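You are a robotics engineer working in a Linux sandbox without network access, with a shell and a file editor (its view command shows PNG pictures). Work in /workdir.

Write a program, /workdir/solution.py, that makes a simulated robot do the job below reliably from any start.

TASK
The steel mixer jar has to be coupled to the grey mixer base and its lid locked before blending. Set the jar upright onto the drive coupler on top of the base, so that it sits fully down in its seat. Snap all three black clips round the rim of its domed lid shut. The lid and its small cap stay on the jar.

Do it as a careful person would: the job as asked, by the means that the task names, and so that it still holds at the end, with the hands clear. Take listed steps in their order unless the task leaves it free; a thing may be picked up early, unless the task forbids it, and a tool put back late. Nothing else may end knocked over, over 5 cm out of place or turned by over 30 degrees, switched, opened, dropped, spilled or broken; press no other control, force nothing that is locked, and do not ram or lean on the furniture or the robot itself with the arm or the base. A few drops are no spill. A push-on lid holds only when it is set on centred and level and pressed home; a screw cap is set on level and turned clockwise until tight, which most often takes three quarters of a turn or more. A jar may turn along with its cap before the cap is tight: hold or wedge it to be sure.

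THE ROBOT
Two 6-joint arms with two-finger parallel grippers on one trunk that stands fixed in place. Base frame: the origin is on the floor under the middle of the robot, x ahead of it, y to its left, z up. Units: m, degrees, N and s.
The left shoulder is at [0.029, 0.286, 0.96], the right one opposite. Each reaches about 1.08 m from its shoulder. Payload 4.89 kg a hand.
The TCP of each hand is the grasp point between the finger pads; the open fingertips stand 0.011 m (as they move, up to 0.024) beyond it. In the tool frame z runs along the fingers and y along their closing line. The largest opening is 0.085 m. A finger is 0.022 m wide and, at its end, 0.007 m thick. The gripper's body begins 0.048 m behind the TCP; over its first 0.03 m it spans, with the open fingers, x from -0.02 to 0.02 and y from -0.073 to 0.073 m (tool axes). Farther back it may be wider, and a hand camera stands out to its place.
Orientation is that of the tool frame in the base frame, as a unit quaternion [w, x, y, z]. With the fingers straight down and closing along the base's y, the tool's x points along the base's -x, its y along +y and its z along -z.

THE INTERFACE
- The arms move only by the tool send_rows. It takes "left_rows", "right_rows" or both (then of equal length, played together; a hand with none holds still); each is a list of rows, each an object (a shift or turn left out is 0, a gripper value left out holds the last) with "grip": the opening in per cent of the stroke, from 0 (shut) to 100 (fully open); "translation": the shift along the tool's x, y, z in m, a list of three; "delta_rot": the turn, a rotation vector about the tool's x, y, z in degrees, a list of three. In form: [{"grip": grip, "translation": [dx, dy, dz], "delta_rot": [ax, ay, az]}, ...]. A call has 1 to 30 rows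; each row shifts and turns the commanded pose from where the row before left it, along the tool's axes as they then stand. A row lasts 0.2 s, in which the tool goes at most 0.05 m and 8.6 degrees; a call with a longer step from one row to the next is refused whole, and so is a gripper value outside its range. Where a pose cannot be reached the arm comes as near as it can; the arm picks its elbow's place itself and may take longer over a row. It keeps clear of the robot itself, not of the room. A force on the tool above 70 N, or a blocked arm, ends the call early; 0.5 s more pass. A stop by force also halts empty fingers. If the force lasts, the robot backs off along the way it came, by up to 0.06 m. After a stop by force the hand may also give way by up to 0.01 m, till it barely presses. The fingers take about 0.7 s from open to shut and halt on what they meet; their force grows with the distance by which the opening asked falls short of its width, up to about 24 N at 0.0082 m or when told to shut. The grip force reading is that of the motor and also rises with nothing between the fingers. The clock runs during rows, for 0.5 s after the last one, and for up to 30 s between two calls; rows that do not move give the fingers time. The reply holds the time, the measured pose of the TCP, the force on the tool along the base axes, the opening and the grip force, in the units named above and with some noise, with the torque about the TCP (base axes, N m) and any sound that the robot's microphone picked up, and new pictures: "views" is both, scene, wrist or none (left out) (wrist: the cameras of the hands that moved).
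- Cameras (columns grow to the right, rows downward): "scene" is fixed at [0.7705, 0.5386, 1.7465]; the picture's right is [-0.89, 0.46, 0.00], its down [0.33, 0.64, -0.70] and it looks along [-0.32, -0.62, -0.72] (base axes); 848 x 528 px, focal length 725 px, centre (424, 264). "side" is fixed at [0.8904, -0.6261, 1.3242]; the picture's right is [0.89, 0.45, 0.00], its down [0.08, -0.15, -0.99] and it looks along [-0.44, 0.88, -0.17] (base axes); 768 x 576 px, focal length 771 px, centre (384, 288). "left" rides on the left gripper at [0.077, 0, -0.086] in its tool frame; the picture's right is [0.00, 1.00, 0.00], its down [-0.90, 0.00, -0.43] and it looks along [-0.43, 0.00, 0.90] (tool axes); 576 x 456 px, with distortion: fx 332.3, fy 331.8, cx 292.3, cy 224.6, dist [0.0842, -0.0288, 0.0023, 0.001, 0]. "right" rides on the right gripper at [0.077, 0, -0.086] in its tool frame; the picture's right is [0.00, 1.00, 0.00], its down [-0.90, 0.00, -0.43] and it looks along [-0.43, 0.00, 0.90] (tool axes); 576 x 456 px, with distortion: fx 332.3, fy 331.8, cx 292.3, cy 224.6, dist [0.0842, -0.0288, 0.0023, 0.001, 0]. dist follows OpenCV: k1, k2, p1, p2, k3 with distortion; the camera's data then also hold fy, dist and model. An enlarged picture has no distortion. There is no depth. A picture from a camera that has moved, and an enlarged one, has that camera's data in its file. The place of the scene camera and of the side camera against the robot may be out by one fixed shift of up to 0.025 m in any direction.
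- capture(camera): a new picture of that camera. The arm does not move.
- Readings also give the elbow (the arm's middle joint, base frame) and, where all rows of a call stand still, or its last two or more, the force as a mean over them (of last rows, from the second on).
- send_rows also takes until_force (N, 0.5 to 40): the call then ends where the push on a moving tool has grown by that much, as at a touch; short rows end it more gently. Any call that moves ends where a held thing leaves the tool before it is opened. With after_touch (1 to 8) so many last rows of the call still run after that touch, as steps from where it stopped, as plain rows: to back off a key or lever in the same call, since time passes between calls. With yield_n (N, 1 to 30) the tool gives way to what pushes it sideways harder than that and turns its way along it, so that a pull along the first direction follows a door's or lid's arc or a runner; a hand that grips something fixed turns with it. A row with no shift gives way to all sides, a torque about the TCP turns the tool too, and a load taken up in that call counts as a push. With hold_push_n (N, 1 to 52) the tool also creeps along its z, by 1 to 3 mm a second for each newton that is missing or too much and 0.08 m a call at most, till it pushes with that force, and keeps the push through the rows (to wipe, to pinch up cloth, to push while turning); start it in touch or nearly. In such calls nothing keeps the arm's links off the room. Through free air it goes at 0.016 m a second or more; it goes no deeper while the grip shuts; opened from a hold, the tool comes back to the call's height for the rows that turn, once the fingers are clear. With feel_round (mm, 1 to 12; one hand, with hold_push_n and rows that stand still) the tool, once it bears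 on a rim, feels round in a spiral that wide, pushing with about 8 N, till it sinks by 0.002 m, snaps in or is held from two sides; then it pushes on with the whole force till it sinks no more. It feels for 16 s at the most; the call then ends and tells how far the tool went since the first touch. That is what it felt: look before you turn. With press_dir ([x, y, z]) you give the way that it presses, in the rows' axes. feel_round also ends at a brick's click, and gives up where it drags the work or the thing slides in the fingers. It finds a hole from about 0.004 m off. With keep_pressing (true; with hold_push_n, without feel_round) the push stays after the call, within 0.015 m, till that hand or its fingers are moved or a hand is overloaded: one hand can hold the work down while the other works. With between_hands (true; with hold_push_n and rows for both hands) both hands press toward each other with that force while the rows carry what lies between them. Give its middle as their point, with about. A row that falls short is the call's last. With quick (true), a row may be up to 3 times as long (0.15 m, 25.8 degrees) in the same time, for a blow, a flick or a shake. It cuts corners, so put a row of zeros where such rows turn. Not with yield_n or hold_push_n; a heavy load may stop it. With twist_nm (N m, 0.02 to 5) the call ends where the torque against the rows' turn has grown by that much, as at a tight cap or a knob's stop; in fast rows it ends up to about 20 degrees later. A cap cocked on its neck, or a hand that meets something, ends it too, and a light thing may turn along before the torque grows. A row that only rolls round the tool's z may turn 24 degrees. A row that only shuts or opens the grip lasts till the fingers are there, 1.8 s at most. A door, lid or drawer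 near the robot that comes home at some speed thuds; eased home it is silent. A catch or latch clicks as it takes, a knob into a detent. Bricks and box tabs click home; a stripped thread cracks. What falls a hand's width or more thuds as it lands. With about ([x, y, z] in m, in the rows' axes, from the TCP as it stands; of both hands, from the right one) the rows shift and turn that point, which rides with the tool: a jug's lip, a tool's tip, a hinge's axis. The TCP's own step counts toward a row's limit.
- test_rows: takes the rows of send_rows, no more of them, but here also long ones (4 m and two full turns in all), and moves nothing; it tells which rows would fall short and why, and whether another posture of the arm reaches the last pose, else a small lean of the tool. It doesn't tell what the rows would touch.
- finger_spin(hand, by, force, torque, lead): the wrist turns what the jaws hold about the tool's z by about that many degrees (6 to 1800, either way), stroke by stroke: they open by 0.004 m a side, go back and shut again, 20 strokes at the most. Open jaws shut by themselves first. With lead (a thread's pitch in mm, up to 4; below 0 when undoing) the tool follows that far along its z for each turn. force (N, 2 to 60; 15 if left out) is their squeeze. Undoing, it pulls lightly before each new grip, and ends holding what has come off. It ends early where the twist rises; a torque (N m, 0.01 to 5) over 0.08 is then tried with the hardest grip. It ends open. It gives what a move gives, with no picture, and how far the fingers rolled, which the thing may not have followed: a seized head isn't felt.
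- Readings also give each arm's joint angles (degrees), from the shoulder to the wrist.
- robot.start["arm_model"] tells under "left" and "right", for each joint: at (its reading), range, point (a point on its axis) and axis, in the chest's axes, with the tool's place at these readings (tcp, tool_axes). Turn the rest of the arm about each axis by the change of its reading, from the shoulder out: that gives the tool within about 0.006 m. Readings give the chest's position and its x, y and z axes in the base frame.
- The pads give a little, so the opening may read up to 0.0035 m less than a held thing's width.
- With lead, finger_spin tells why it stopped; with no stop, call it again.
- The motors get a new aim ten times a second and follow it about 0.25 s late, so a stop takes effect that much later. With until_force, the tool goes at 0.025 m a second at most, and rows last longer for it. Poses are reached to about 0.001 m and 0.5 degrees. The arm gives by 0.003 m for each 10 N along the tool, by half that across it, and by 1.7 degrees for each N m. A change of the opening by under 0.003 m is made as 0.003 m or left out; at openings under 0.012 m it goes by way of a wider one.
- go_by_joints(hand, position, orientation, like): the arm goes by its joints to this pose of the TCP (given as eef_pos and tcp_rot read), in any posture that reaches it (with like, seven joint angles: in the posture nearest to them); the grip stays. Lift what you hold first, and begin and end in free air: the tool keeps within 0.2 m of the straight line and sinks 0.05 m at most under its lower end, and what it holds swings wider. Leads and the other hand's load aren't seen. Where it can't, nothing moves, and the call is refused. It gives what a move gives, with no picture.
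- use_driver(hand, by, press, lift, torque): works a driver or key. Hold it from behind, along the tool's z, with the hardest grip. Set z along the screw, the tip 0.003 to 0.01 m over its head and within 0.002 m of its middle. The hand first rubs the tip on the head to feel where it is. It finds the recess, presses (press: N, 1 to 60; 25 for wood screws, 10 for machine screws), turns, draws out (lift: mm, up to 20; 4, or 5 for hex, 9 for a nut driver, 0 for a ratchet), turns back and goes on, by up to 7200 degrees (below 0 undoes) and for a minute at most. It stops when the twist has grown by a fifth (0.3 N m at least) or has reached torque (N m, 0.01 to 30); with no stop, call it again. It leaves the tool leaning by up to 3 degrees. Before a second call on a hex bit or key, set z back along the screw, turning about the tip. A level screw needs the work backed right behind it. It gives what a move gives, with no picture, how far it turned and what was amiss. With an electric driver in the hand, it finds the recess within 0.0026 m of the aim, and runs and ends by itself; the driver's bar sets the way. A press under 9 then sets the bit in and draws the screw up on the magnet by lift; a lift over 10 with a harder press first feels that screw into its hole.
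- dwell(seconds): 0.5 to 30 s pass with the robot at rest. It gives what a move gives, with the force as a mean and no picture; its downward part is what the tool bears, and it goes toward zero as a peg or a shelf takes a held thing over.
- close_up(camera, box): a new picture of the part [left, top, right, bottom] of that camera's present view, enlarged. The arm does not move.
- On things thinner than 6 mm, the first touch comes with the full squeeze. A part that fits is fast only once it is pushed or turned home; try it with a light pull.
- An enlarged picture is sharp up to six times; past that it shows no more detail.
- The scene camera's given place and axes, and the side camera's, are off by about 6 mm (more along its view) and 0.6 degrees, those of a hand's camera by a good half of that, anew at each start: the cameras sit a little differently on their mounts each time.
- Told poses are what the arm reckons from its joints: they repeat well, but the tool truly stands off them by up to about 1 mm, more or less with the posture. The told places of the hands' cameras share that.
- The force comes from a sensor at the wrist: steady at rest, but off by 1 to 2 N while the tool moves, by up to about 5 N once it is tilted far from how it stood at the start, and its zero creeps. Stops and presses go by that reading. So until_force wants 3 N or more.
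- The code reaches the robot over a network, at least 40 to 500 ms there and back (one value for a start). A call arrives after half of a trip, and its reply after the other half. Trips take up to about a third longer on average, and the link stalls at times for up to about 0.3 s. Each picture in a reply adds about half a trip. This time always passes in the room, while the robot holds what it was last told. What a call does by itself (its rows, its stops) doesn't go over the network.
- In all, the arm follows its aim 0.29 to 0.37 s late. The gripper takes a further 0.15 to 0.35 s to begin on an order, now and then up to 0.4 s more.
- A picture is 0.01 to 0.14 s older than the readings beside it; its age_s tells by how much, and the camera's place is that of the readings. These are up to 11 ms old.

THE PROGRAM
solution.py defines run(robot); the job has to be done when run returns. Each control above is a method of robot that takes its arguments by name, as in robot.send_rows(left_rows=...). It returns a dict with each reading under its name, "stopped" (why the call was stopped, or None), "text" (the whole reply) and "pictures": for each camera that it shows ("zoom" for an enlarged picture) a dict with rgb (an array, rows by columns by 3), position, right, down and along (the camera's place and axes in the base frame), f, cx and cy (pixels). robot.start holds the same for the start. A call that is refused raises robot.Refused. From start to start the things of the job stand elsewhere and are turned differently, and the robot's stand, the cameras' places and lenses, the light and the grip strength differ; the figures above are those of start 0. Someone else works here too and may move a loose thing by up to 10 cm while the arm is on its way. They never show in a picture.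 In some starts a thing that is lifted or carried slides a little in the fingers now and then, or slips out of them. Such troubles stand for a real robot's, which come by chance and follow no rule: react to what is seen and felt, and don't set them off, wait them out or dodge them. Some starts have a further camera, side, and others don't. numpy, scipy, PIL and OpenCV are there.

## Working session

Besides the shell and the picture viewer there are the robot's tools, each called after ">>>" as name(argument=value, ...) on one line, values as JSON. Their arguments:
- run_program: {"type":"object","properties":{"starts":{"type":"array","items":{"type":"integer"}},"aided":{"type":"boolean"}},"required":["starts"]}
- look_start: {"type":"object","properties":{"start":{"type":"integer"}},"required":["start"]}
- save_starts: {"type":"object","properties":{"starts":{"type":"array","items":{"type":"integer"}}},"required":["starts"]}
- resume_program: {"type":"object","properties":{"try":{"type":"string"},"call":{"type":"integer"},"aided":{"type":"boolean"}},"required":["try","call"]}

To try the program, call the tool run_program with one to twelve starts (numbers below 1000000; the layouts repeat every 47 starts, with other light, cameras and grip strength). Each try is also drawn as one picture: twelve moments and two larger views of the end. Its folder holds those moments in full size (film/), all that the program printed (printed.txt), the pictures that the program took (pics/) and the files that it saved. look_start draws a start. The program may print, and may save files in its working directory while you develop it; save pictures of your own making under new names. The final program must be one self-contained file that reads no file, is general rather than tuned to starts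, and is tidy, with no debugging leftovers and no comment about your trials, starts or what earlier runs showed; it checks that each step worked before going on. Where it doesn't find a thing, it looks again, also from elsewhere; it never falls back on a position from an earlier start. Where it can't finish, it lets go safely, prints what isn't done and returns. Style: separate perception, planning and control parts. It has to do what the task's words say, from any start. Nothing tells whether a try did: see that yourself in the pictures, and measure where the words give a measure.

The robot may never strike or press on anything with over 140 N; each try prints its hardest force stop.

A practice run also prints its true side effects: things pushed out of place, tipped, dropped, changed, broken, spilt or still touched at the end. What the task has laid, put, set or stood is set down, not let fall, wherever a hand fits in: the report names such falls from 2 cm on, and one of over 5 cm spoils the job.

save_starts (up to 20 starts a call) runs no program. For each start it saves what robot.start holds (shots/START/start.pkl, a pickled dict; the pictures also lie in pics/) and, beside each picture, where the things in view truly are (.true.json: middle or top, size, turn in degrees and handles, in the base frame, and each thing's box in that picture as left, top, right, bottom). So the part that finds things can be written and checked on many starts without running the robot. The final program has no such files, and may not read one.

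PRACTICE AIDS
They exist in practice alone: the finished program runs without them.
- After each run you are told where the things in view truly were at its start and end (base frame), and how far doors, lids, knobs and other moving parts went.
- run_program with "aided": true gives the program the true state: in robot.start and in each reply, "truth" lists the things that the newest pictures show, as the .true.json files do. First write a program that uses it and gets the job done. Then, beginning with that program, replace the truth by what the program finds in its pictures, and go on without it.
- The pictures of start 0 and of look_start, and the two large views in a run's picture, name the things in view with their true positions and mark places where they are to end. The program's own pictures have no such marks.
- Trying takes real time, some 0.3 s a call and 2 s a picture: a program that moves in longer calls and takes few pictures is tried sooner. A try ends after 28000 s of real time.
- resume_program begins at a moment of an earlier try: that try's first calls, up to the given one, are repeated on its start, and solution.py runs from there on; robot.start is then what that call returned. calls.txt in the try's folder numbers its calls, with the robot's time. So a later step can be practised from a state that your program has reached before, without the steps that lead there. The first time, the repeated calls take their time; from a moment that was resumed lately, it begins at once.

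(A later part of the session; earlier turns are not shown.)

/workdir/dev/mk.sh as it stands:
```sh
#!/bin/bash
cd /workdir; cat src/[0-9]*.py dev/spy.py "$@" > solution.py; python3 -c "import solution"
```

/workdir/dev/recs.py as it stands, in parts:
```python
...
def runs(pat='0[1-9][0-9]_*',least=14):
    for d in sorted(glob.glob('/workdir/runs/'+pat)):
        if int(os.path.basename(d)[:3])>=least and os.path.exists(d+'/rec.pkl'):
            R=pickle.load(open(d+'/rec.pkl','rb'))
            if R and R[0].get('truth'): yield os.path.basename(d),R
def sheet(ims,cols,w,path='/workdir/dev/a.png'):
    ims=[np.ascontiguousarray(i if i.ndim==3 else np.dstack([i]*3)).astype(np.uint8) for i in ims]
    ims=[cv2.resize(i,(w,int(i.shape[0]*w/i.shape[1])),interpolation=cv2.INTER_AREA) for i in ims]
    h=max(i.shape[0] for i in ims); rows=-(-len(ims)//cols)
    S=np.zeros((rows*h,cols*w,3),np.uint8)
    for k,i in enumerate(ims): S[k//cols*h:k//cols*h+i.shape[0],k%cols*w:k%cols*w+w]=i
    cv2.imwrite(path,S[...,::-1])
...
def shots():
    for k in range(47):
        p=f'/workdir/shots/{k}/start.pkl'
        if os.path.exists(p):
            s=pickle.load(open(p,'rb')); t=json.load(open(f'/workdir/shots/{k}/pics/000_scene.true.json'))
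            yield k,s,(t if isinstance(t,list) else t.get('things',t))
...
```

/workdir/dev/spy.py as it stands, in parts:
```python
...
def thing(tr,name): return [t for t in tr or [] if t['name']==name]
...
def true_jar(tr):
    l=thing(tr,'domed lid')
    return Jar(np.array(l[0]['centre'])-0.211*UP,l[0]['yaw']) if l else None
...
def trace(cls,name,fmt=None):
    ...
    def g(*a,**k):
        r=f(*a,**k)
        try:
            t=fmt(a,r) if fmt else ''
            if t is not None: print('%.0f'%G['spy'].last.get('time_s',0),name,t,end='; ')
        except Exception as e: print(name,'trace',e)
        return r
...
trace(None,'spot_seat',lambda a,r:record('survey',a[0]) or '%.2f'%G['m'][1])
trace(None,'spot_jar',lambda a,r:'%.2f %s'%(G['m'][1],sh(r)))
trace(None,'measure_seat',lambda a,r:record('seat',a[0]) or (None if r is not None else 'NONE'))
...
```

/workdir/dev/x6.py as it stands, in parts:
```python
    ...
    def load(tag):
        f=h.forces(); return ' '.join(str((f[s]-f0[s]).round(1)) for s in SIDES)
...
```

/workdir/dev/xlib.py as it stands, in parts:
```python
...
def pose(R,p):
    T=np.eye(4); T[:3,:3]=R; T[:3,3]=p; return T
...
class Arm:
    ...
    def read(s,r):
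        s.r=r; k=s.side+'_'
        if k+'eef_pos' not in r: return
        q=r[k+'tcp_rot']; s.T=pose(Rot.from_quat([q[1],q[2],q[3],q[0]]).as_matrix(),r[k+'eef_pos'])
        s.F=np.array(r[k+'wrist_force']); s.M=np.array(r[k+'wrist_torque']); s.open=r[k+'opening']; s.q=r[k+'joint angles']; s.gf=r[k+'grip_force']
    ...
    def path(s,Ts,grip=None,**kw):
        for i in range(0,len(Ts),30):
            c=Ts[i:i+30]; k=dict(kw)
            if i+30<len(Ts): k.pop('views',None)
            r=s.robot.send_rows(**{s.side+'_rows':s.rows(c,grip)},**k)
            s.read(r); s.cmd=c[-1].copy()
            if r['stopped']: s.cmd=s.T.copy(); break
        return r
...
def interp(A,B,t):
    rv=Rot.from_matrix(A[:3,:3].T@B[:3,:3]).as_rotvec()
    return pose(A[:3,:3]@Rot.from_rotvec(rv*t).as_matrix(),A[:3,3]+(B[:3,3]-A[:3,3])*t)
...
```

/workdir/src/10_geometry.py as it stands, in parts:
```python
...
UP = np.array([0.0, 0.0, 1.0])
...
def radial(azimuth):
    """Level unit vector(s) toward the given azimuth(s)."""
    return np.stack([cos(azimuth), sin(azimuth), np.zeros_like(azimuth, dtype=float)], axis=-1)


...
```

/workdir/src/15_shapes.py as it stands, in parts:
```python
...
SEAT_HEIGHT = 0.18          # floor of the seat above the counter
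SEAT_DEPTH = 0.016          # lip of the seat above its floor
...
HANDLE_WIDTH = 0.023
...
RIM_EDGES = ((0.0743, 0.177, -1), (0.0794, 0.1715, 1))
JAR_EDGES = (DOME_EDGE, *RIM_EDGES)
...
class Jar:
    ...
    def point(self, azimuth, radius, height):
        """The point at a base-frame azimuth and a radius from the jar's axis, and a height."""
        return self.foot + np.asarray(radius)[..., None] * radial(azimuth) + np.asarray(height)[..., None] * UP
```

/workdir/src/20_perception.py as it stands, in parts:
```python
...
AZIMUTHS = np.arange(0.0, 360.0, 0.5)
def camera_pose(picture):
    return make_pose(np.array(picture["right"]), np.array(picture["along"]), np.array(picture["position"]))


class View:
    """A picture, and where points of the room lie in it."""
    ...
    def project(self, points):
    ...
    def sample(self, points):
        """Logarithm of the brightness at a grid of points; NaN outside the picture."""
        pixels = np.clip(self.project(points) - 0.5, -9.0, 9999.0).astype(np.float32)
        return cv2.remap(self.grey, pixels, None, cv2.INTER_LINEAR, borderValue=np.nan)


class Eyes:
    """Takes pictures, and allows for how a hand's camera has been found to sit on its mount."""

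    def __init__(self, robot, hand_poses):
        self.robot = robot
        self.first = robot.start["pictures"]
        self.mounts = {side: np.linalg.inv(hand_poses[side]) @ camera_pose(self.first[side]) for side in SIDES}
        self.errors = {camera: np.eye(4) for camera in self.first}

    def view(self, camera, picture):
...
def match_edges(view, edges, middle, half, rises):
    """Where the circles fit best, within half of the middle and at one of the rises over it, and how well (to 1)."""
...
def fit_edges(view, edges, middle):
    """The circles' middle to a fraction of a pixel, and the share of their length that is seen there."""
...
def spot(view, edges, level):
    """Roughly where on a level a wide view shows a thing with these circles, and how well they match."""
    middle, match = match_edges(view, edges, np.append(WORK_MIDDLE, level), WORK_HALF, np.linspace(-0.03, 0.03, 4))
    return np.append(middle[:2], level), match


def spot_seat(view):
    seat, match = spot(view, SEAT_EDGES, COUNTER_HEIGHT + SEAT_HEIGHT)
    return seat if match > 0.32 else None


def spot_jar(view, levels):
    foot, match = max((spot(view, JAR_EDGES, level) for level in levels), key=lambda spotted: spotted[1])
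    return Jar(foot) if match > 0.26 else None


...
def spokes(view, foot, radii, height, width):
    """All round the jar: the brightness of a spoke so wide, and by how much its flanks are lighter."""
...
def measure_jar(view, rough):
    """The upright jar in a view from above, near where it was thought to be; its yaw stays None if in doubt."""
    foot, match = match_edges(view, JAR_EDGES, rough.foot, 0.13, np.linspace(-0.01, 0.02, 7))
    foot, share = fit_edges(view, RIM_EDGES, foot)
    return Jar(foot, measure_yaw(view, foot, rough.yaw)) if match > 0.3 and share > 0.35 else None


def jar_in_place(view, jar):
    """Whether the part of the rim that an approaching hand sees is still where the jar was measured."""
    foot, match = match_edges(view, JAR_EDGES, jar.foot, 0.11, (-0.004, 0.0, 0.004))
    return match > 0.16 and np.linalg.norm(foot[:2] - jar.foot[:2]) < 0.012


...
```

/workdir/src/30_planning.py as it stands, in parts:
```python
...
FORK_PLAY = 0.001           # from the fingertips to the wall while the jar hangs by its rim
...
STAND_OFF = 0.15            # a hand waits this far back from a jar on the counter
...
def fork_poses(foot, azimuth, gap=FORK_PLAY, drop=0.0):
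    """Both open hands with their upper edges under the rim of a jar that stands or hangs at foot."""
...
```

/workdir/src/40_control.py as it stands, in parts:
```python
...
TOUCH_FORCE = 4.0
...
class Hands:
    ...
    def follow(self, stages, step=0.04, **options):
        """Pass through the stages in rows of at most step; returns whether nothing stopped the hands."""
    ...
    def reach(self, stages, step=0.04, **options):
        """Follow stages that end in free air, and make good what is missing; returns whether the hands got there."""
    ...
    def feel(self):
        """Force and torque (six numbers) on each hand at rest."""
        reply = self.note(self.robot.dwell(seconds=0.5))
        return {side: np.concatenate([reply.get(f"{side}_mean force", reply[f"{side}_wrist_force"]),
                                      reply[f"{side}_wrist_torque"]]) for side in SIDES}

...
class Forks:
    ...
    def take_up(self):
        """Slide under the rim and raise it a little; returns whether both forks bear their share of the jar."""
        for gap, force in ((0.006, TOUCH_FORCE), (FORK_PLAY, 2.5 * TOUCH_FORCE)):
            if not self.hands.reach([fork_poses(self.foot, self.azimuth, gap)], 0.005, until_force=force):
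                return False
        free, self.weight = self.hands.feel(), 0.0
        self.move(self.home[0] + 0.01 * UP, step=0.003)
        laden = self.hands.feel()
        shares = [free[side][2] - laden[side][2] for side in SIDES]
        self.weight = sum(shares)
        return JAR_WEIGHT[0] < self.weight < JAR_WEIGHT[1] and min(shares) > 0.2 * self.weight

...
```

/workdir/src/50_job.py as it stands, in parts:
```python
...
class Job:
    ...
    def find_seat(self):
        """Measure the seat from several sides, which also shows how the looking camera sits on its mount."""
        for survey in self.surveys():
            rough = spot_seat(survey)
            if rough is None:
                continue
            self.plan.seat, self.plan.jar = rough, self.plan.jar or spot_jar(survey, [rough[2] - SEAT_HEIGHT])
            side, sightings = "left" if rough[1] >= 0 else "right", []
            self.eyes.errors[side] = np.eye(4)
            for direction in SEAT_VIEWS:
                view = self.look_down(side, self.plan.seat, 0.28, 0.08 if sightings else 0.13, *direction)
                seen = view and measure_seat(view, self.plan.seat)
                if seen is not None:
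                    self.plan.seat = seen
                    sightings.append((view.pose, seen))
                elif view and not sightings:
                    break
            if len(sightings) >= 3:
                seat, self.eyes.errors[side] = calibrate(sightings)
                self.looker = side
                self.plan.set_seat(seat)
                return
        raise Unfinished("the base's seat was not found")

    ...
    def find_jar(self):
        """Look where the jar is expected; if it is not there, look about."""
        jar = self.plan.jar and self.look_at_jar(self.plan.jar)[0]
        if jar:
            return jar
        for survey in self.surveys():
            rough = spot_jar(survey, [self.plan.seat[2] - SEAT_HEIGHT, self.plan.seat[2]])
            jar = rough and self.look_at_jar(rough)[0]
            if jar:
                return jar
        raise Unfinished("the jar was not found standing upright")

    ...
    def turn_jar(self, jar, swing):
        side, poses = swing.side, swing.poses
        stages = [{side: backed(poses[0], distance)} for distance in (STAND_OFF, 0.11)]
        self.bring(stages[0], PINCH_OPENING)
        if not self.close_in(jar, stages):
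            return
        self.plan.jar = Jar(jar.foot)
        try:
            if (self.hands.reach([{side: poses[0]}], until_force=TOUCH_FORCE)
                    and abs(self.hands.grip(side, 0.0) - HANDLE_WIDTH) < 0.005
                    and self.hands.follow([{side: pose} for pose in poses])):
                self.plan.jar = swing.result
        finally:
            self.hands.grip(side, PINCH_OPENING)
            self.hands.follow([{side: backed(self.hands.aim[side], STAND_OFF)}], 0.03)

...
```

View /workdir/dev/a.png

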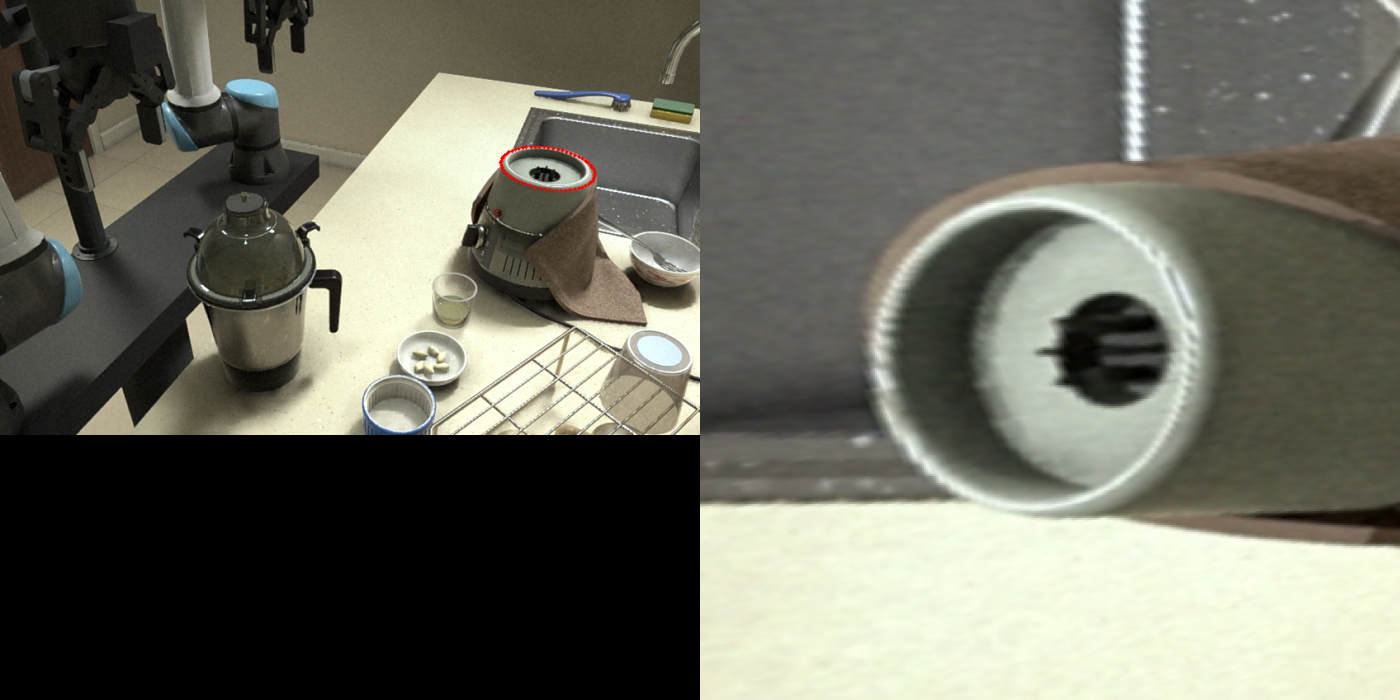

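```bash
cd /workdir && python3 - <<'EOF'
def sub(f,a,b):
    s=open(f).read(); assert s.count(a)==1,(f,a,s.count(a)); open(f,'w').write(s.replace(a,b))
P='src/20_perception.py'
sub(P,'''borderValue=np.nan)

''','''borderValue=np.nan)

    def without(self, point, radius):
        """The same view with a ball round the point blanked out."""
        view = View(self.picture, self.pose)
        column, row = self.project(point)
        rows, columns = np.indices(self.grey.shape)
        size = self.picture["f"] * radius / np.linalg.norm(point - self.place)
        view.grey[np.hypot(columns - column, rows - row) < size] = np.nan
        return view

''')
sub(P,'''def spot_jar(view, levels):
    foot, match = max((spot(view, JAR_EDGES, level) for level in levels), key=lambda spotted: spotted[1])
''','''def spot_jar(view, seat):
    """On the counter or on the base; the seat is blanked for the first, as its lip could pass for the gasket."""
    foot, match = max(spot(view.without(seat + SEAT_DEPTH * UP, 0.08), JAR_EDGES, seat[2] - SEAT_HEIGHT),
                      spot(view, JAR_EDGES, seat[2]), key=lambda spotted: spotted[1])
''')
sub(P,'match > 0.16 and','match > 0.12 and')
J='src/50_job.py'
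sub(J,'spot_jar(survey, [rough[2] - SEAT_HEIGHT])','spot_jar(survey, rough)')
sub(J,'spot_jar(survey, [self.plan.seat[2] - SEAT_HEIGHT, self.plan.seat[2]])','spot_jar(survey, self.plan.seat)')
sub(J,'(STAND_OFF, 0.11)','(STAND_OFF, 0.1)')
sub('src/40_control.py','''        for gap, force in ((0.006, TOUCH_FORCE), (FORK_PLAY, 2.5 * TOUCH_FORCE)):
            if not self.hands.reach([fork_poses(self.foot, self.azimuth, gap)], 0.005, until_force=force):
                return False
        free, self.weight = self.hands.feel(), 0.0
''','''        if not self.hands.reach([fork_poses(self.foot, self.azimuth, 0.006)], until_force=TOUCH_FORCE):
            return False
        free = self.hands.feel()
        if not self.hands.follow([fork_poses(self.foot, self.azimuth)], 0.003, until_force=2.5 * TOUCH_FORCE):
            return False
        self.weight = 0.0
''')
EOF
sed -i "s/trace(None,'spot_jar',lambda a,r:'%.2f %s'%(G\['m'\]\[1\],sh(r)))/trace(None,'spot_jar',lambda a,r:sh(r) or 'NONE')/; s/print('%.0f'%G\['spy'\].last.get('time_s',0),name,t,end='; ')/print(name,t,end='; ')/" dev/spy.py; bash dev/mk.sh; cd dev; cat > t15.py <<'EOF'
from recs import *
for k,s,t in shots():
    p=s['pictures']['scene']; v=View(p,camera_pose(p)); j=true_jar(t); seat=np.array(thing(t,'mixer jar seat')[0]['top'])
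    print('%d: %.0f'%(k,np.linalg.norm(spot_jar(v,seat).foot-j.foot)*1000),end='; ')
print()
for n,R in runs('01[45]*'):
    for r in R:
        if r['tag']=='survey' and r['picture']['f']<400:
            v=View(r['picture'],r['pose']); j=true_jar(r['truth']); a=spot_jar(v,r['seat']); b=spot_seat(v)
            print(n,'jar',j is not None,a and j and ((a.foot-j.foot)*1000).round(),a is not None,'seat',b is not None and ((b-r['seat'])*1000).round())
EOF
python3 t15.py
```

```text
0: 14; 1: 4; 2: 12; 3: 7; 4: 10; 5: 17; 6: 16; 7: 8; 8: 19; 9: 12; 10: 28; 11: 18; 12: 16; 13: 14; 14: 16; 15: 6; 16: 9; 17: 9; 18: 20; 19: 16; 20: 20; 21: 22; 22: 7; 23: 14; 24: 12; 25: 12; 26: 20; 27: 25; 28: 6; 29: 6; 
014_start1 jar True [ 4. -1.  0.] True seat [-2.  1.  0.]
014_start2 jar True [1. 2. 0.] True seat [-1.  2.  0.]
014_start4 jar True [-3.  3.  0.] True seat [-9.  1.  0.]
014_start6 jar False None True seat False
014_start6 jar False None True seat False
014_start6 jar True [1. 2. 0.] True seat False
015_start0 jar True [4. 1. 0.] True seat [-0.  2.  0.]
015_start3 jar True [4. 7. 0.] True seat [1. 8. 0.]
015_start5 jar False None True seat False
015_start5 jar False None True seat False
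015_start5 jar True [-1.  1.  0.] True seat False
015_start7 jar True [-5.  9.  0.] True seat False
015_start8 jar True [2. 4. 0.] True seat [-7. -2.  0.]
015_start9 jar True [ 1. -3.  0.] True seat [-1. -3.  0.]
```

>>> run_program(starts=[14,15,16,17,18,19])

```text
start 14: the program ran to its end; ended at 200 s after 70 calls; force stops 0; side effects: none; picture: runs/017_start14/film.png
truly, at the start (base frame, m): steel mixer jar middle [0.52, 0.111, 0.986], turned 151.0 degrees; mixer jar seat top [0.8, 0.1, 1.08], turned -90.0 degrees; lid clip middle [0.58, 0.037, 1.094], turned to 95.0 degrees (shut 0.0, open 95.0); lid clip middle [0.565, 0.177, 1.094], turned to 95.0 degrees (shut 0.0, open 95.0); lid clip middle [0.454, 0.096, 1.094], turned to 95.0 degrees (shut 0.0, open 95.0); small feed cap middle [0.534, 0.103, 1.165], turned 151.0 degrees; domed lid middle [0.534, 0.103, 1.111], turned 151.0 degrees; overload reset button middle [0.745, 0.039, 1.032], slid to -0.0 (shut 0.0, open 0.003)
truly, at the end (base frame, m): steel mixer jar middle [0.787, 0.106, 1.166], turned 155.0 degrees; mixer jar seat top [0.8, 0.1, 1.08], turned -90.0 degrees; lid clip middle [0.852, 0.037, 1.259], turned to -0.0 degrees (shut 0.0, open 95.0); lid clip middle [0.827, 0.175, 1.259], turned to -0.0 degrees (shut 0.0, open 95.0); lid clip middle [0.722, 0.086, 1.259], turned to -0.0 degrees (shut 0.0, open 95.0)
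truly, parts that move: lid clip turns from 0 (shut) to 95 (open) degrees: 95 at the start, 95 to 95 on the way, 95 at the end; lid clip turns from 0 (shut) to 95 (open) degrees: 95 at the start, 95 to 95 on the way, 95 at the end; lid clip turns from 0 (shut) to 95 (open) degrees: 95 at the start, 95 to 95 on the way, 95 at the end; overload reset button slides from 0 (shut) to 3 (open) mm: -0 at the start, -0 to -0 on the way, -0 at the end; drive coupler turns from 0 (shut) to 360 (open) degrees: -0 at the start, -11.5 to 1.1 on the way, -11.5 at the end; speed dial turns from 0 (shut) to 120 (open) degrees: 0 at the start, 0 to 0 on the way, 0 at the end; lid clip turns from 0 (shut) to 95 (open) degrees: 95 at the start, 95 to 95 on the way, 95 at the end; lid clip turns from 0 (shut) to 95 (open) degrees: 95 at the start, 95 to 95 on the way, 95 at the end
spot_seat 0.58; spot_jar [534.7  86.8 900. ] None; calibrate [ 800.1   99.3 1079.1]; measure_jar 0.69 [534.1 102.4 898.4] 151.0; take_up 90.0 True 9.8; missed 100; let_in True [ 0.5 -2. ]; measure_jar 0.70 [ 802.4   98.4 1078.9] 155.5; measure_jar 0.70 [ 802.6   98.3 1078.7] 155.5; open_clips set();

start 15: the program ran to its end; ended at 265 s after 94 calls; force stops 0; side effects: none; picture: runs/017_start15/film.png
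truly, at the start (base frame, m): steel mixer jar middle [0.394, -0.151, 0.986], turned -116.0 degrees; mixer jar seat top [0.7, 0.15, 1.08], turned -90.0 degrees; lid clip middle [0.464, -0.088, 1.094], turned to 95.0 degrees (shut 0.0, open 95.0); lid clip middle [0.325, -0.11, 1.094], turned to 95.0 degrees (shut 0.0, open 95.0); lid clip middle [0.413, -0.216, 1.094], turned to 95.0 degrees (shut 0.0, open 95.0); small feed cap middle [0.401, -0.137, 1.165], turned -116.0 degrees; domed lid middle [0.401, -0.137, 1.111], turned -116.0 degrees; overload reset button middle [0.646, 0.089, 1.032], slid to -0.0 (shut 0.0, open 0.003); speed dial middle [0.612, 0.103, 0.97], turned to 0.0 degrees (shut 0.0, open 120.0); drive coupler middle [0.7, 0.15, 1.075], turned to -0.0 degrees (shut 0.0, open 360.0); small glass middle [0.615, -0.025, 0.931], turned -90.0 degrees; mixer grinder middle [0.7, 0.15, 0.998], turned -90.0 degrees; ramekin middle [0.605, -0.245, 0.923], turned -90.0 degrees; oil bottle cap middle [0.72, -0.515, 1.113], turned -80.0 degrees
truly, at the end (base frame, m): steel mixer jar middle [0.685, 0.15, 1.166], turned -178.0 degrees; mixer jar seat top [0.7, 0.15, 1.08], turned -90.0 degrees; lid clip middle [0.774, 0.118, 1.259], turned to -0.0 degrees (shut 0.0, open 95.0); lid clip middle [0.689, 0.231, 1.259], turned to -0.0 degrees (shut 0.0, open 95.0); lid clip middle [0.636, 0.103, 1.259], turned to -0.0 degrees (shut 0.0, open 95.0)
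truly, parts that move: lid clip turns from 0 (shut) to 95 (open) degrees: 95 at the start, 95 to 95 on the way, 95 at the end; lid clip turns from 0 (shut) to 95 (open) degrees: 95 at the start, 95 to 95 on the way, 95 at the end; lid clip turns from 0 (shut) to 95 (open) degrees: 95 at the start, 95 to 95 on the way, 95 at the end; overload reset button slides from 0 (shut) to 3 (open) mm: -0 at the start, -0 to -0 on the way, -0 at the end; speed dial turns from 0 (shut) to 120 (open) degrees: 0 at the start, 0 to 0 on the way, -0 at the end; drive coupler turns from 0 (shut) to 360 (open) degrees: -0 at the start, -8.8 to -0 on the way, -4.1 at the end; lid clip turns from 0 (shut) to 95 (open) degrees: 95 at the start, 95 to 95 on the way, 95 at the end; lid clip turns from 0 (shut) to 95 (open) degrees: 95 at the start, 95 to 95 on the way, 95 at the end
spot_seat 0.57; spot_jar [ 406.8 -138.5  900. ] None; calibrate [ 700.5  150.2 1080.6]; measure_jar 0.66 [ 401.3 -137.   900.5] -116.0; jar_in_place NO 0.22 [-13. -22.   4.]; turn_jar right -55; measure_jar 0.69 [ 401.2 -137.   900.4] -116.0; turn_jar right -55; measure_jar 0.64 [ 400.7 -135.7  899.5] -170.0; take_up 102.5 True 9.3; let_in True [0. 0.]; measure_jar 0.69 [ 700.8  151.2 1080.3] -177.5; measure_jar 0.68 [ 701.3  151.3 1080.4] -178.0; open_clips set();

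start 16: the program ran to its end; ended at 213 s after 88 calls; force stops 0; side effects: none; picture: runs/017_start16/film.png
truly, at the start (base frame, m): steel mixer jar middle [0.439, 0.149, 0.986], turned 93.0 degrees; mixer jar seat top [0.75, 0.2, 1.08], turned -90.0 degrees; lid clip middle [0.409, 0.059, 1.094], turned to 95.0 degrees (shut 0.0, open 95.0); lid clip middle [0.519, 0.147, 1.094], turned to 95.0 degrees (shut 0.0, open 95.0); lid clip middle [0.391, 0.196, 1.094], turned to 95.0 degrees (shut 0.0, open 95.0); small feed cap middle [0.44, 0.133, 1.165], turned 93.0 degrees; domed lid middle [0.44, 0.133, 1.111], turned 93.0 degrees; overload reset button middle [0.696, 0.139, 1.032], slid to -0.0 (shut 0.0, open 0.003); speed dial middle [0.662, 0.153, 0.97], turned to 0.0 degrees (shut 0.0, open 120.0); small glass middle [0.665, 0.025, 0.931], turned -90.0 degrees; peeled garlic clove middle [0.647, -0.076, 0.912], turned -167.0 degrees
truly, at the end (base frame, m): steel mixer jar middle [0.735, 0.207, 1.166], turned 155.0 degrees; mixer jar seat top [0.75, 0.2, 1.08], turned -90.0 degrees; lid clip middle [0.799, 0.137, 1.259], turned to -0.0 degrees (shut 0.0, open 95.0); lid clip middle [0.775, 0.276, 1.259], turned to -0.0 degrees (shut 0.0, open 95.0); lid clip middle [0.67, 0.187, 1.259], turned to -0.0 degrees (shut 0.0, open 95.0)
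truly, parts that move: lid clip turns from 0 (shut) to 95 (open) degrees: 95 at the start, 95 to 95 on the way, 95 at the end; lid clip turns from 0 (shut) to 95 (open) degrees: 95 at the start, 95 to 95 on the way, 95 at the end; lid clip turns from 0 (shut) to 95 (open) degrees: 95 at the start, 95 to 95 on the way, 95 at the end; overload reset button slides from 0 (shut) to 3 (open) mm: -0 at the start, -0 to -0 on the way, -0 at the end; speed dial turns from 0 (shut) to 120 (open) degrees: 0 at the start, 0 to 0 on the way, 0 at the end; drive coupler turns from 0 (shut) to 360 (open) degrees: -0 at the start, -5.9 to -0 on the way, -3.6 at the end; top drawer slides from 0 (shut) to 475 (open) mm: 0 at the start, 0 to 0 on the way, 0 at the end; lid clip turns from 0 (shut) to 95 (open) degrees: 95 at the start, 95 to 95 on the way, 95 at the end
spot_seat 0.66; spot_jar [446.6 138.6 900. ] None; calibrate [ 750.5  199.9 1081.4]; measure_jar 0.69 [440.5 132.9 900.6] 94.0; turn_jar left 55; measure_jar 0.66 [438.1 131.1 900.8] 148.5; take_up 87.5 True 10.1; missed -45; let_in True [-1.5  1.5]; measure_jar 0.69 [ 749.6  201.1 1080.9] 155.5; measure_jar 0.68 [ 750.3  199.2 1081.2] 155.0; open_clips set();

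start 17: the program ran to its end; ended at 237 s after 91 calls; force stops 0; side effects: none; picture: runs/017_start17/film.png
truly, at the start (base frame, m): steel mixer jar middle [0.528, 0.137, 0.986], turned 70.0 degrees; mixer jar seat top [0.8, 0.1, 1.08], turned -90.0 degrees; lid clip middle [0.465, 0.066, 1.094], turned to 95.0 degrees (shut 0.0, open 95.0); lid clip middle [0.601, 0.103, 1.094], turned to 95.0 degrees (shut 0.0, open 95.0); lid clip middle [0.503, 0.2, 1.094], turned to 95.0 degrees (shut 0.0, open 95.0); small feed cap middle [0.523, 0.122, 1.165], turned 70.0 degrees; domed lid middle [0.523, 0.122, 1.111], turned 70.0 degrees; overload reset button middle [0.745, 0.039, 1.032], slid to -0.0 (shut 0.0, open 0.003)
truly, at the end (base frame, m): steel mixer jar middle [0.813, 0.108, 1.166], turned 36.0 degrees; lid clip middle [0.721, 0.085, 1.259], turned to -0.0 degrees (shut 0.0, open 95.0); lid clip middle [0.854, 0.039, 1.259], turned to -0.0 degrees (shut 0.0, open 95.0); lid clip middle [0.828, 0.174, 1.259], turned to -0.0 degrees (shut 0.0, open 95.0)
truly, parts that move: lid clip turns from 0 (shut) to 95 (open) degrees: 95 at the start, 95 to 95 on the way, 95 at the end; lid clip turns from 0 (shut) to 95 (open) degrees: 95 at the start, 95 to 95 on the way, 95 at the end; lid clip turns from 0 (shut) to 95 (open) degrees: 95 at the start, 95 to 95 on the way, 95 at the end; overload reset button slides from 0 (shut) to 3 (open) mm: -0 at the start, -0 to -0 on the way, -0 at the end; drive coupler turns from 0 (shut) to 360 (open) degrees: -0 at the start, -0 to 7.2 on the way, 7.2 at the end; speed dial turns from 0 (shut) to 120 (open) degrees: 0 at the start, 0 to 0 on the way, 0 at the end; top drawer slides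 from 0 (shut) to 475 (open) mm: 0 at the start, 0 to 0 on the way, 0 at the end; lid clip turns from 0 (shut) to 95 (open) degrees: 95 at the start, 95 to 95 on the way, 95 at the end
spot_seat 0.64; spot_jar [531.2 126.  900. ] None; calibrate [ 800.7   99.6 1081.1]; measure_jar 0.71 [523.6 121.6 900.3] None; measure_jar 0.72 [524.  121.5 900.1] None; measure_jar 0.49 [524.5 121.1 900.6] None; measure_jar 0.65 [523.3 120.1 901.2] 70.0; turn_jar left -25; measure_jar 0.74 [527.2 119.6 900.3] 45.5; take_up 107.5 True 10.0; let_in True [0. 0.]; measure_jar 0.69 [ 801.1   97.7 1080.7] 35.5; measure_jar 0.70 [ 801.1   97.8 1080.6] 35.0; open_clips set();

start 18: the program ran to its end; ended at 225 s after 81 calls; force stops 0; side effects: none; picture: runs/017_start18/film.png
truly, at the start (base frame, m): steel mixer jar middle [0.496, 0.208, 0.986], turned 113.0 degrees; mixer jar seat top [0.75, 0.2, 1.08], turned -90.0 degrees; lid clip middle [0.498, 0.113, 1.094], turned to 95.0 degrees (shut 0.0, open 95.0); lid clip middle [0.572, 0.232, 1.094], turned to 95.0 degrees (shut 0.0, open 95.0); lid clip middle [0.435, 0.236, 1.094], turned to 95.0 degrees (shut 0.0, open 95.0); small feed cap middle [0.502, 0.193, 1.165], turned 113.0 degrees; domed lid middle [0.502, 0.193, 1.111], turned 113.0 degrees; overload reset button middle [0.696, 0.139, 1.032], slid to -0.0 (shut 0.0, open 0.003)
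truly, at the end (base frame, m): steel mixer jar middle [0.735, 0.207, 1.166], turned 153.0 degrees; lid clip middle [0.797, 0.135, 1.259], turned to -0.0 degrees (shut 0.0, open 95.0); lid clip middle [0.777, 0.275, 1.259], turned to -0.0 degrees (shut 0.0, open 95.0); lid clip middle [0.669, 0.189, 1.259], turned to -0.0 degrees (shut 0.0, open 95.0)
truly, parts that move: lid clip turns from 0 (shut) to 95 (open) degrees: 95 at the start, 95 to 95 on the way, 95 at the end; lid clip turns from 0 (shut) to 95 (open) degrees: 95 at the start, 95 to 95 on the way, 95 at the end; lid clip turns from 0 (shut) to 95 (open) degrees: 95 at the start, 95 to 95 on the way, 95 at the end; overload reset button slides from 0 (shut) to 3 (open) mm: -0 at the start, -0 to -0 on the way, -0 at the end; drive coupler turns from 0 (shut) to 360 (open) degrees: -0 at the start, -0 to 4.1 on the way, 3.9 at the end; speed dial turns from 0 (shut) to 120 (open) degrees: 0 at the start, 0 to 0 on the way, 0 at the end; top drawer slides from 0 (shut) to 475 (open) mm: 0 at the start, 0 to 0 on the way, 0 at the end; lid clip turns from 0 (shut) to 95 (open) degrees: 95 at the start, 95 to 95 on the way, 95 at the end
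spot_seat 0.67; spot_jar [521.1 188.5 900. ] None; calibrate [ 749.4  199.8 1079.9]; measure_jar 0.70 [501.4 193.  900. ] 112.5; turn_jar left 35; measure_jar 0.72 [500.2 192.9 899.9] 146.5; take_up 85.0 True 9.5; let_in True [0. 0.]; measure_jar 0.68 [ 750.4  199.1 1079.8] 156.5; measure_jar 0.63 [ 748.8  199.1 1079.5] 152.5; open_clips set();

start 19: the program ran to its end; ended at 183 s after 74 calls; force stops 0; side effects: none; picture: runs/017_start19/film.png
truly, at the start (base frame, m): steel mixer jar middle [0.435, 0.01, 0.986], turned -12.0 degrees; mixer jar seat top [0.7, 0.2, 1.08], turned -90.0 degrees; lid clip middle [0.356, 0.063, 1.094], turned to 95.0 degrees (shut 0.0, open 95.0); lid clip middle [0.411, -0.067, 1.094], turned to 95.0 degrees (shut 0.0, open 95.0); lid clip middle [0.493, 0.043, 1.094], turned to 95.0 degrees (shut 0.0, open 95.0); small feed cap middle [0.419, 0.013, 1.165], turned -12.0 degrees; domed lid middle [0.419, 0.013, 1.111], turned -12.0 degrees; overload reset button middle [0.646, 0.139, 1.032], slid to -0.0 (shut 0.0, open 0.003); drive coupler middle [0.7, 0.2, 1.075], turned to -0.0 degrees (shut 0.0, open 360.0); speed dial middle [0.612, 0.153, 0.97], turned to 0.0 degrees (shut 0.0, open 120.0); mixer grinder middle [0.7, 0.2, 0.998], turned -90.0 degrees; peeled garlic clove middle [0.597, -0.076, 0.912], turned -167.0 degrees; peeled garlic clove middle [0.603, -0.098, 0.912], turned -104.0 degrees; ramekin middle [0.605, -0.195, 0.923], turned -90.0 degrees; peeled garlic clove middle [0.618, -0.101, 0.913], turned -41.0 degrees; peeled garlic clove middle [0.612, -0.063, 0.913], turned 144.0 degrees
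truly, at the end (base frame, m): steel mixer jar middle [0.717, 0.199, 1.166], turned -6.0 degrees; mixer jar seat top [0.7, 0.2, 1.08], turned -90.0 degrees; lid clip middle [0.633, 0.243, 1.259], turned to -0.0 degrees (shut 0.0, open 95.0); lid clip middle [0.702, 0.12, 1.259], turned to 0.1 degrees (shut 0.0, open 95.0); lid clip middle [0.772, 0.239, 1.259], turned to -0.0 degrees (shut 0.0, open 95.0)
truly, parts that move: lid clip turns from 0 (shut) to 95 (open) degrees: 95 at the start, 95 to 95 on the way, 95 at the end; lid clip turns from 0 (shut) to 95 (open) degrees: 95 at the start, 95 to 95 on the way, 95 at the end; lid clip turns from 0 (shut) to 95 (open) degrees: 95 at the start, 95 to 95 on the way, 95 at the end; overload reset button slides from 0 (shut) to 3 (open) mm: -0 at the start, -0 to -0 on the way, -0 at the end; drive coupler turns from 0 (shut) to 360 (open) degrees: -0 at the start, -2.3 to 1.9 on the way, 1.9 at the end; speed dial turns from 0 (shut) to 120 (open) degrees: 0 at the start, 0 to 0 on the way, -0 at the end; lid clip turns from 0 (shut) to 95 (open) degrees: 95 at the start, 95 to 95 on the way, 95 at the end; lid clip turns from 0 (shut) to 95 (open) degrees: 95 at the start, 95 to 95 on the way, 95 at the end
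spot_seat 0.71; spot_jar [434.5  18.2 900. ] None; calibrate [ 699.9  199.4 1080.7]; measure_jar 0.67 [418.4  12.6 900.5] -12.0; take_up 92.5 True 9.7; ratchet ; let_in True [0. 0.]; measure_jar 0.67 [ 699.9  199.7 1080.2] -6.0; measure_jar 0.64 [ 701.6  199.3 1080.3] -6.0; open_clips set();
```

```bash
cd /workdir/dev && cat > t16.py <<'EOF'
from recs import *
ims=[]
for n,k,yaw in (('017_start17',4,70),('016_start13',3,24),('015_start8',1,47),('014_start2',1,75)):
    R=pickle.load(open(f'../runs/{n}/rec.pkl','rb'))
    for r in [r for r in R if r['tag']=='jar'][:k]:
        v=View(r['picture'],r['pose']); ax=v.pose[:3,2]; foot=v.place+ax*(1.075-v.place[2])/ax[2]-0.175*UP
        j=measure_jar(v,Jar(foot)); b,c=spokes(v,j.foot,(0.09,0.106),0.157,HANDLE_WIDTH)
        I=lambda a:np.interp(yaw+np.array([0,120,240]),AZIMUTHS,a,period=360).round(2)
        print(n,'bright',I(b),'contrast',I(c),I(c-b)-I(c-b)[0])
        im=r['picture']['rgb'].copy()
        for t in (0,120,240):
            for p in v.project(j.point(np.array([yaw+t]*2,float),np.array([0.09,0.106]),0.157)): cv2.circle(im,tuple(int(x) for x in p),2,(255,0,0),-1)
        ims.append(im)
sheet(ims[:1]+ims[2:5]+ims[6:],4,470,'a.png')
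for n,R in runs('01[45]_start[56]'):
    for r in R:
        if r['tag']=='survey' and r['picture']['f']<400:
            v=View(r['picture'],r['pose']); print(n,spot(v.without(r['seat'],0.08),JAR_EDGES,0.9),spot(v,JAR_EDGES,1.08))
EOF
python3 t16.py
```

```text
017_start17 bright [4.7  4.23 5.57] contrast [ 0.89 -0.12 -0.  ] [ 0.   -0.54 -1.76]
017_start17 bright [4.73 3.89 5.57] contrast [ 0.85  0.14 -0.  ] [ 0.    0.13 -1.69]
017_start17 bright [4.56 4.87 5.54] contrast [ 0.85  0.06 -0.1 ] [ 0.   -1.11 -1.93]
017_start17 bright [4.54 4.83 5.58] contrast [ 1.04 -0.04 -0.  ] [ 0.   -1.37 -2.08]
016_start13 bright [3.94 3.67 5.04] contrast [1.49 0.31 0.04] [ 0.   -0.91 -2.55]
016_start13 bright [3.9  3.5  5.02] contrast [1.51 0.65 0.06] [ 0.   -0.47 -2.57]
016_start13 bright [3.68 4.79 5.15] contrast [ 1.15  0.08 -0.05] [ 0.   -2.18 -2.67]
015_start8 bright [4.23 3.57 5.32] contrast [ 1.17  0.47 -0.09] [ 0.   -0.03 -2.34]
014_start2 bright [4.38 3.78 5.46] contrast [ 1.11  0.13 -0.  ] [ 0.   -0.37 -2.18]
014_start6 (array([ 0.5114, -0.1602,  0.9   ]), np.float32(0.42081988)) (array([0.662 , 0.1544, 1.08  ]), np.float32(0.16066909))
014_start6 (array([ 0.5114, -0.1602,  0.9   ]), np.float32(0.42081988)) (array([0.662 , 0.1544, 1.08  ]), np.float32(0.16066909))
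014_start6 (array([ 0.5132, -0.1602,  0.9   ]), np.float32(0.51224023)) (array([ 0.5888, -0.0367,  1.08  ]), np.float32(0.15685786))
015_start5 (array([ 0.4754, -0.261 ,  0.9   ]), np.float32(0.26808652)) (array([0.662 , 0.1257, 1.08  ]), np.float32(0.1523733))
015_start5 (array([ 0.4754, -0.261 ,  0.9   ]), np.float32(0.26808652)) (array([0.662 , 0.1257, 1.08  ]), np.float32(0.1523733))
015_start5 (array([ 0.47  , -0.2394,  0.9   ]), np.float32(0.49530438)) (array([ 0.5906, -0.0559,  1.08  ]), np.float32(0.18589462))
```

View /workdir/dev/a.png

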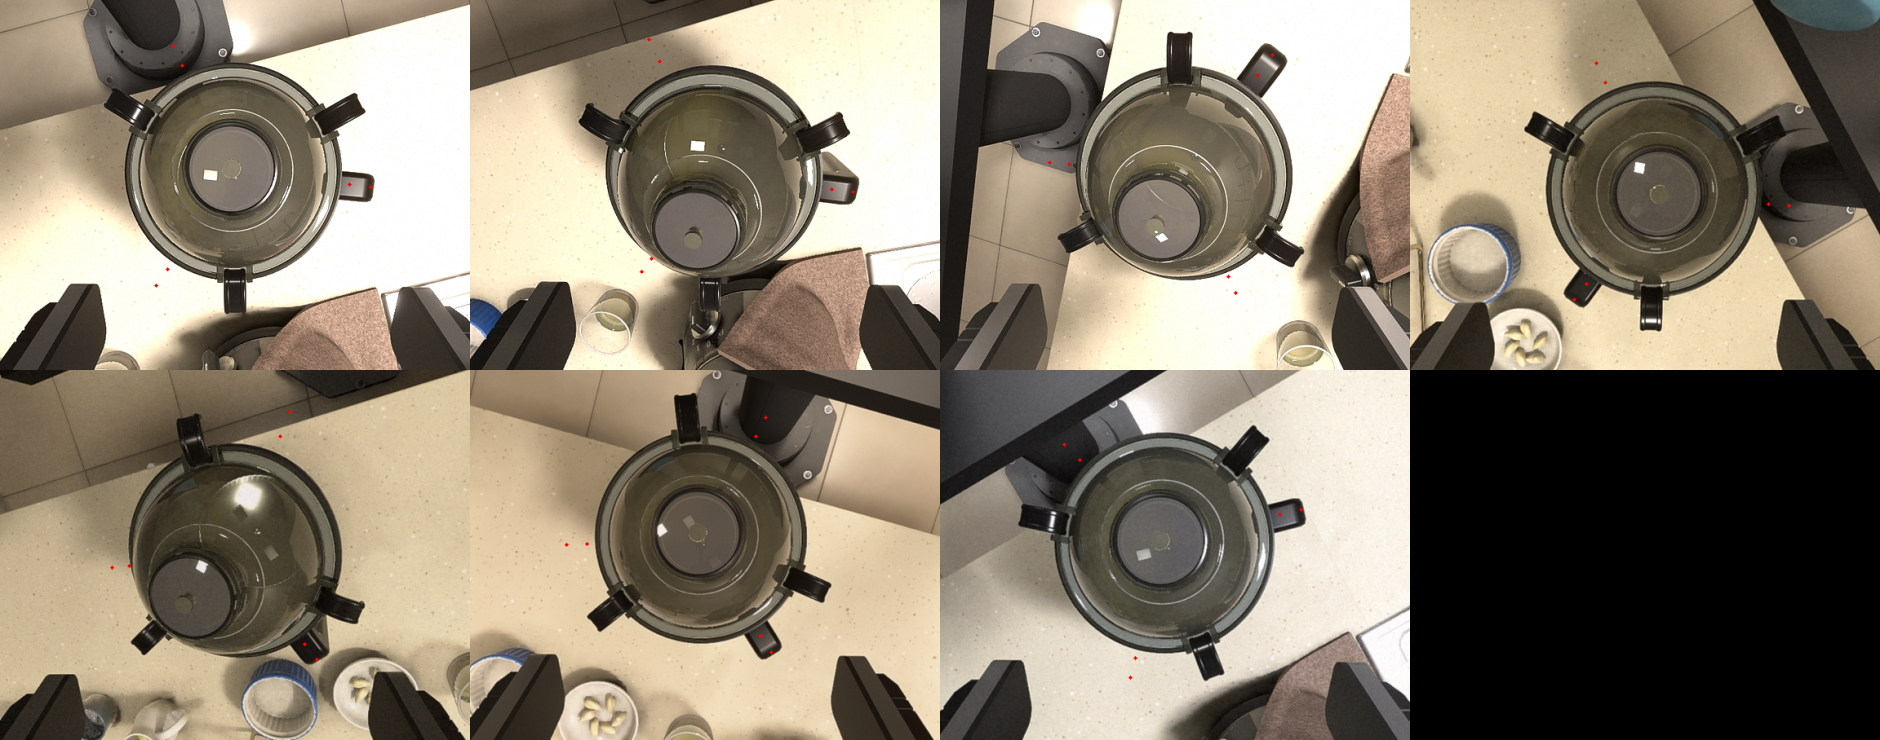

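```bash
cd /workdir/dev && cat > jarviews.py <<'EOF'
from recs import *
import re
def jar_views():
    for d in sorted(glob.glob('/workdir/runs/0*')):
        n=os.path.basename(d)
        if int(n[:3])<14 or not os.path.exists(d+'/rec.pkl'): continue
        R=[r for r in pickle.load(open(d+'/rec.pkl','rb')) if r['tag']=='jar']
        if R and R[0]['truth']: js=[true_jar(r['truth']) for r in R]
        else:
            js=[]
            for m in re.finditer(r'measure_jar [\d.]+ (?:\[([^\]]*)\] (\S+?);|None;)',open(d+'/printed.txt').read()):
                js.append(m.group(1) and Jar(np.array(m.group(1).split(),float)/1000,None if m.group(2)=='None' else float(m.group(2))))
            for i in range(len(js)-2,-1,-1):
                if js[i] and js[i].yaw is None and js[i+1]: js[i]=Jar(js[i].foot,js[i+1].yaw)
        for r,j in zip(R,js):
            if j and j.yaw is not None:
                v=View(r['picture'],r['pose']); f,_=match_edges(v,JAR_EDGES,j.foot,0.02,np.linspace(-0.015,0.015,7)); f,_=fit_edges(v,RIM_EDGES,f)
                yield n,v,Jar(f,j.yaw)
if __name__=='__main__':
    rows=[]
    for n,v,j in jar_views():
        def band(radii,h,lo,hi,yaw):
            return np.nanmean(v.sample(j.foot+h*UP+np.linspace(*radii,12)[:,None,None]*radial(yaw)+np.linspace(lo,hi,12)[None,:,None]*radial(yaw+90.)))
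        gasket=np.median(v.sample(j.point(AZIMUTHS[:,None],np.array([0.071]),0.178)))
        out=[]
        for t in (0.,120.,240.):
            y=j.yaw+t; c=band((0.09,0.106),0.157,-0.0102,0.0102,y); l=band((0.09,0.106),0.157,0.0138,0.02,y); r=band((0.09,0.106),0.157,-0.0138,-0.02,y); e=band((0.115,0.122),0.157,-0.01,0.01,y)
            out.append([c-gasket,l-c,r-c,e-c])
        rows.append((n,j.foot[2]>1,np.array(out)))
    pickle.dump(rows,open('/workdir/dev/yawrows.pkl','wb'))
EOF
python3 jarviews.py; cat > t17.py <<'EOF'
import pickle,numpy as np
np.set_printoptions(precision=2,suppress=True,linewidth=170)
rows=pickle.load(open('yawrows.pkl','rb')); X=np.array([r[2] for r in rows]); base=np.array([r[1] for r in rows]); print(len(X))
print('real bright',np.percentile(X[:,0,0],[0,10,50,90,100]),'false',np.percentile(X[:,1:,0],[0,10,20,50,90,100]))
V={'old':lambda x:x[...,1:3].mean(-1)-x[...,0],
'min2':lambda x:x[...,1:3].min(-1)-np.maximum(x[...,0],0),
'min3':lambda x:np.maximum(x[...,1:4].min(-1),0)-np.maximum(x[...,0],0),
'min3b':lambda x:np.maximum(x[...,1:4].min(-1),0)-np.maximum(x[...,0],-0.3),
'mean3':lambda x:np.clip(x[...,1:4],0,0.8).mean(-1)-np.maximum(x[...,0],-0.3),
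'mean2':lambda x:x[...,1:3].mean(-1)-np.maximum(x[...,0],-0.3),
}
for k,f in V.items():
    s=f(X); m=s[:,0]-s[:,1:].max(1); print(k,np.sort(m[~base])[:8],np.sort(m[base])[:5], 'false max',s[:,1:].max().round(2),'real min',np.sort(s[:,0])[:4])
EOF
python3 t17.py
```

```text
79
real bright [-1.49 -1.24 -1.   -0.71 -0.4 ] false [-1.27 -0.22  0.1   0.37  0.58  0.69]
old [-0.1   0.38  0.43  0.47  0.55  0.87  1.11  1.2 ] [1.95 2.   2.05 2.1  2.1 ] false max 1.82 real min [1.24 1.25 1.29 1.36]
min2 [-0.15  0.43  0.7   0.75  1.    1.01  1.11  1.13] [1.09 1.23 1.24 1.3  1.31] false max 0.28 real min [-0.34  0.17  0.35  0.68]
min3 [0.16 0.23 0.68 0.73 0.84 0.84 0.85 0.87] [1.09 1.14 1.16 1.16 1.17] false max 0.28 real min [0.   0.   0.35 0.68]
min3b [0.46 0.53 0.84 0.85 0.85 0.86 0.87 1.03] [1.35 1.39 1.44 1.45 1.46] false max 0.58 real min [0.3  0.3  0.65 0.98]
mean3 [0.24 0.41 0.53 0.56 0.6  0.6  0.6  0.64] [0.64 0.71 0.86 0.89 0.98] false max 0.86 real min [0.62 0.81 0.83 1.06]
mean2 [0.73 0.88 0.94 1.01 1.01 1.02 1.03 1.04] [1.36 1.43 1.45 1.46 1.48] false max 0.84 real min [0.68 0.88 1.14 1.15]
```

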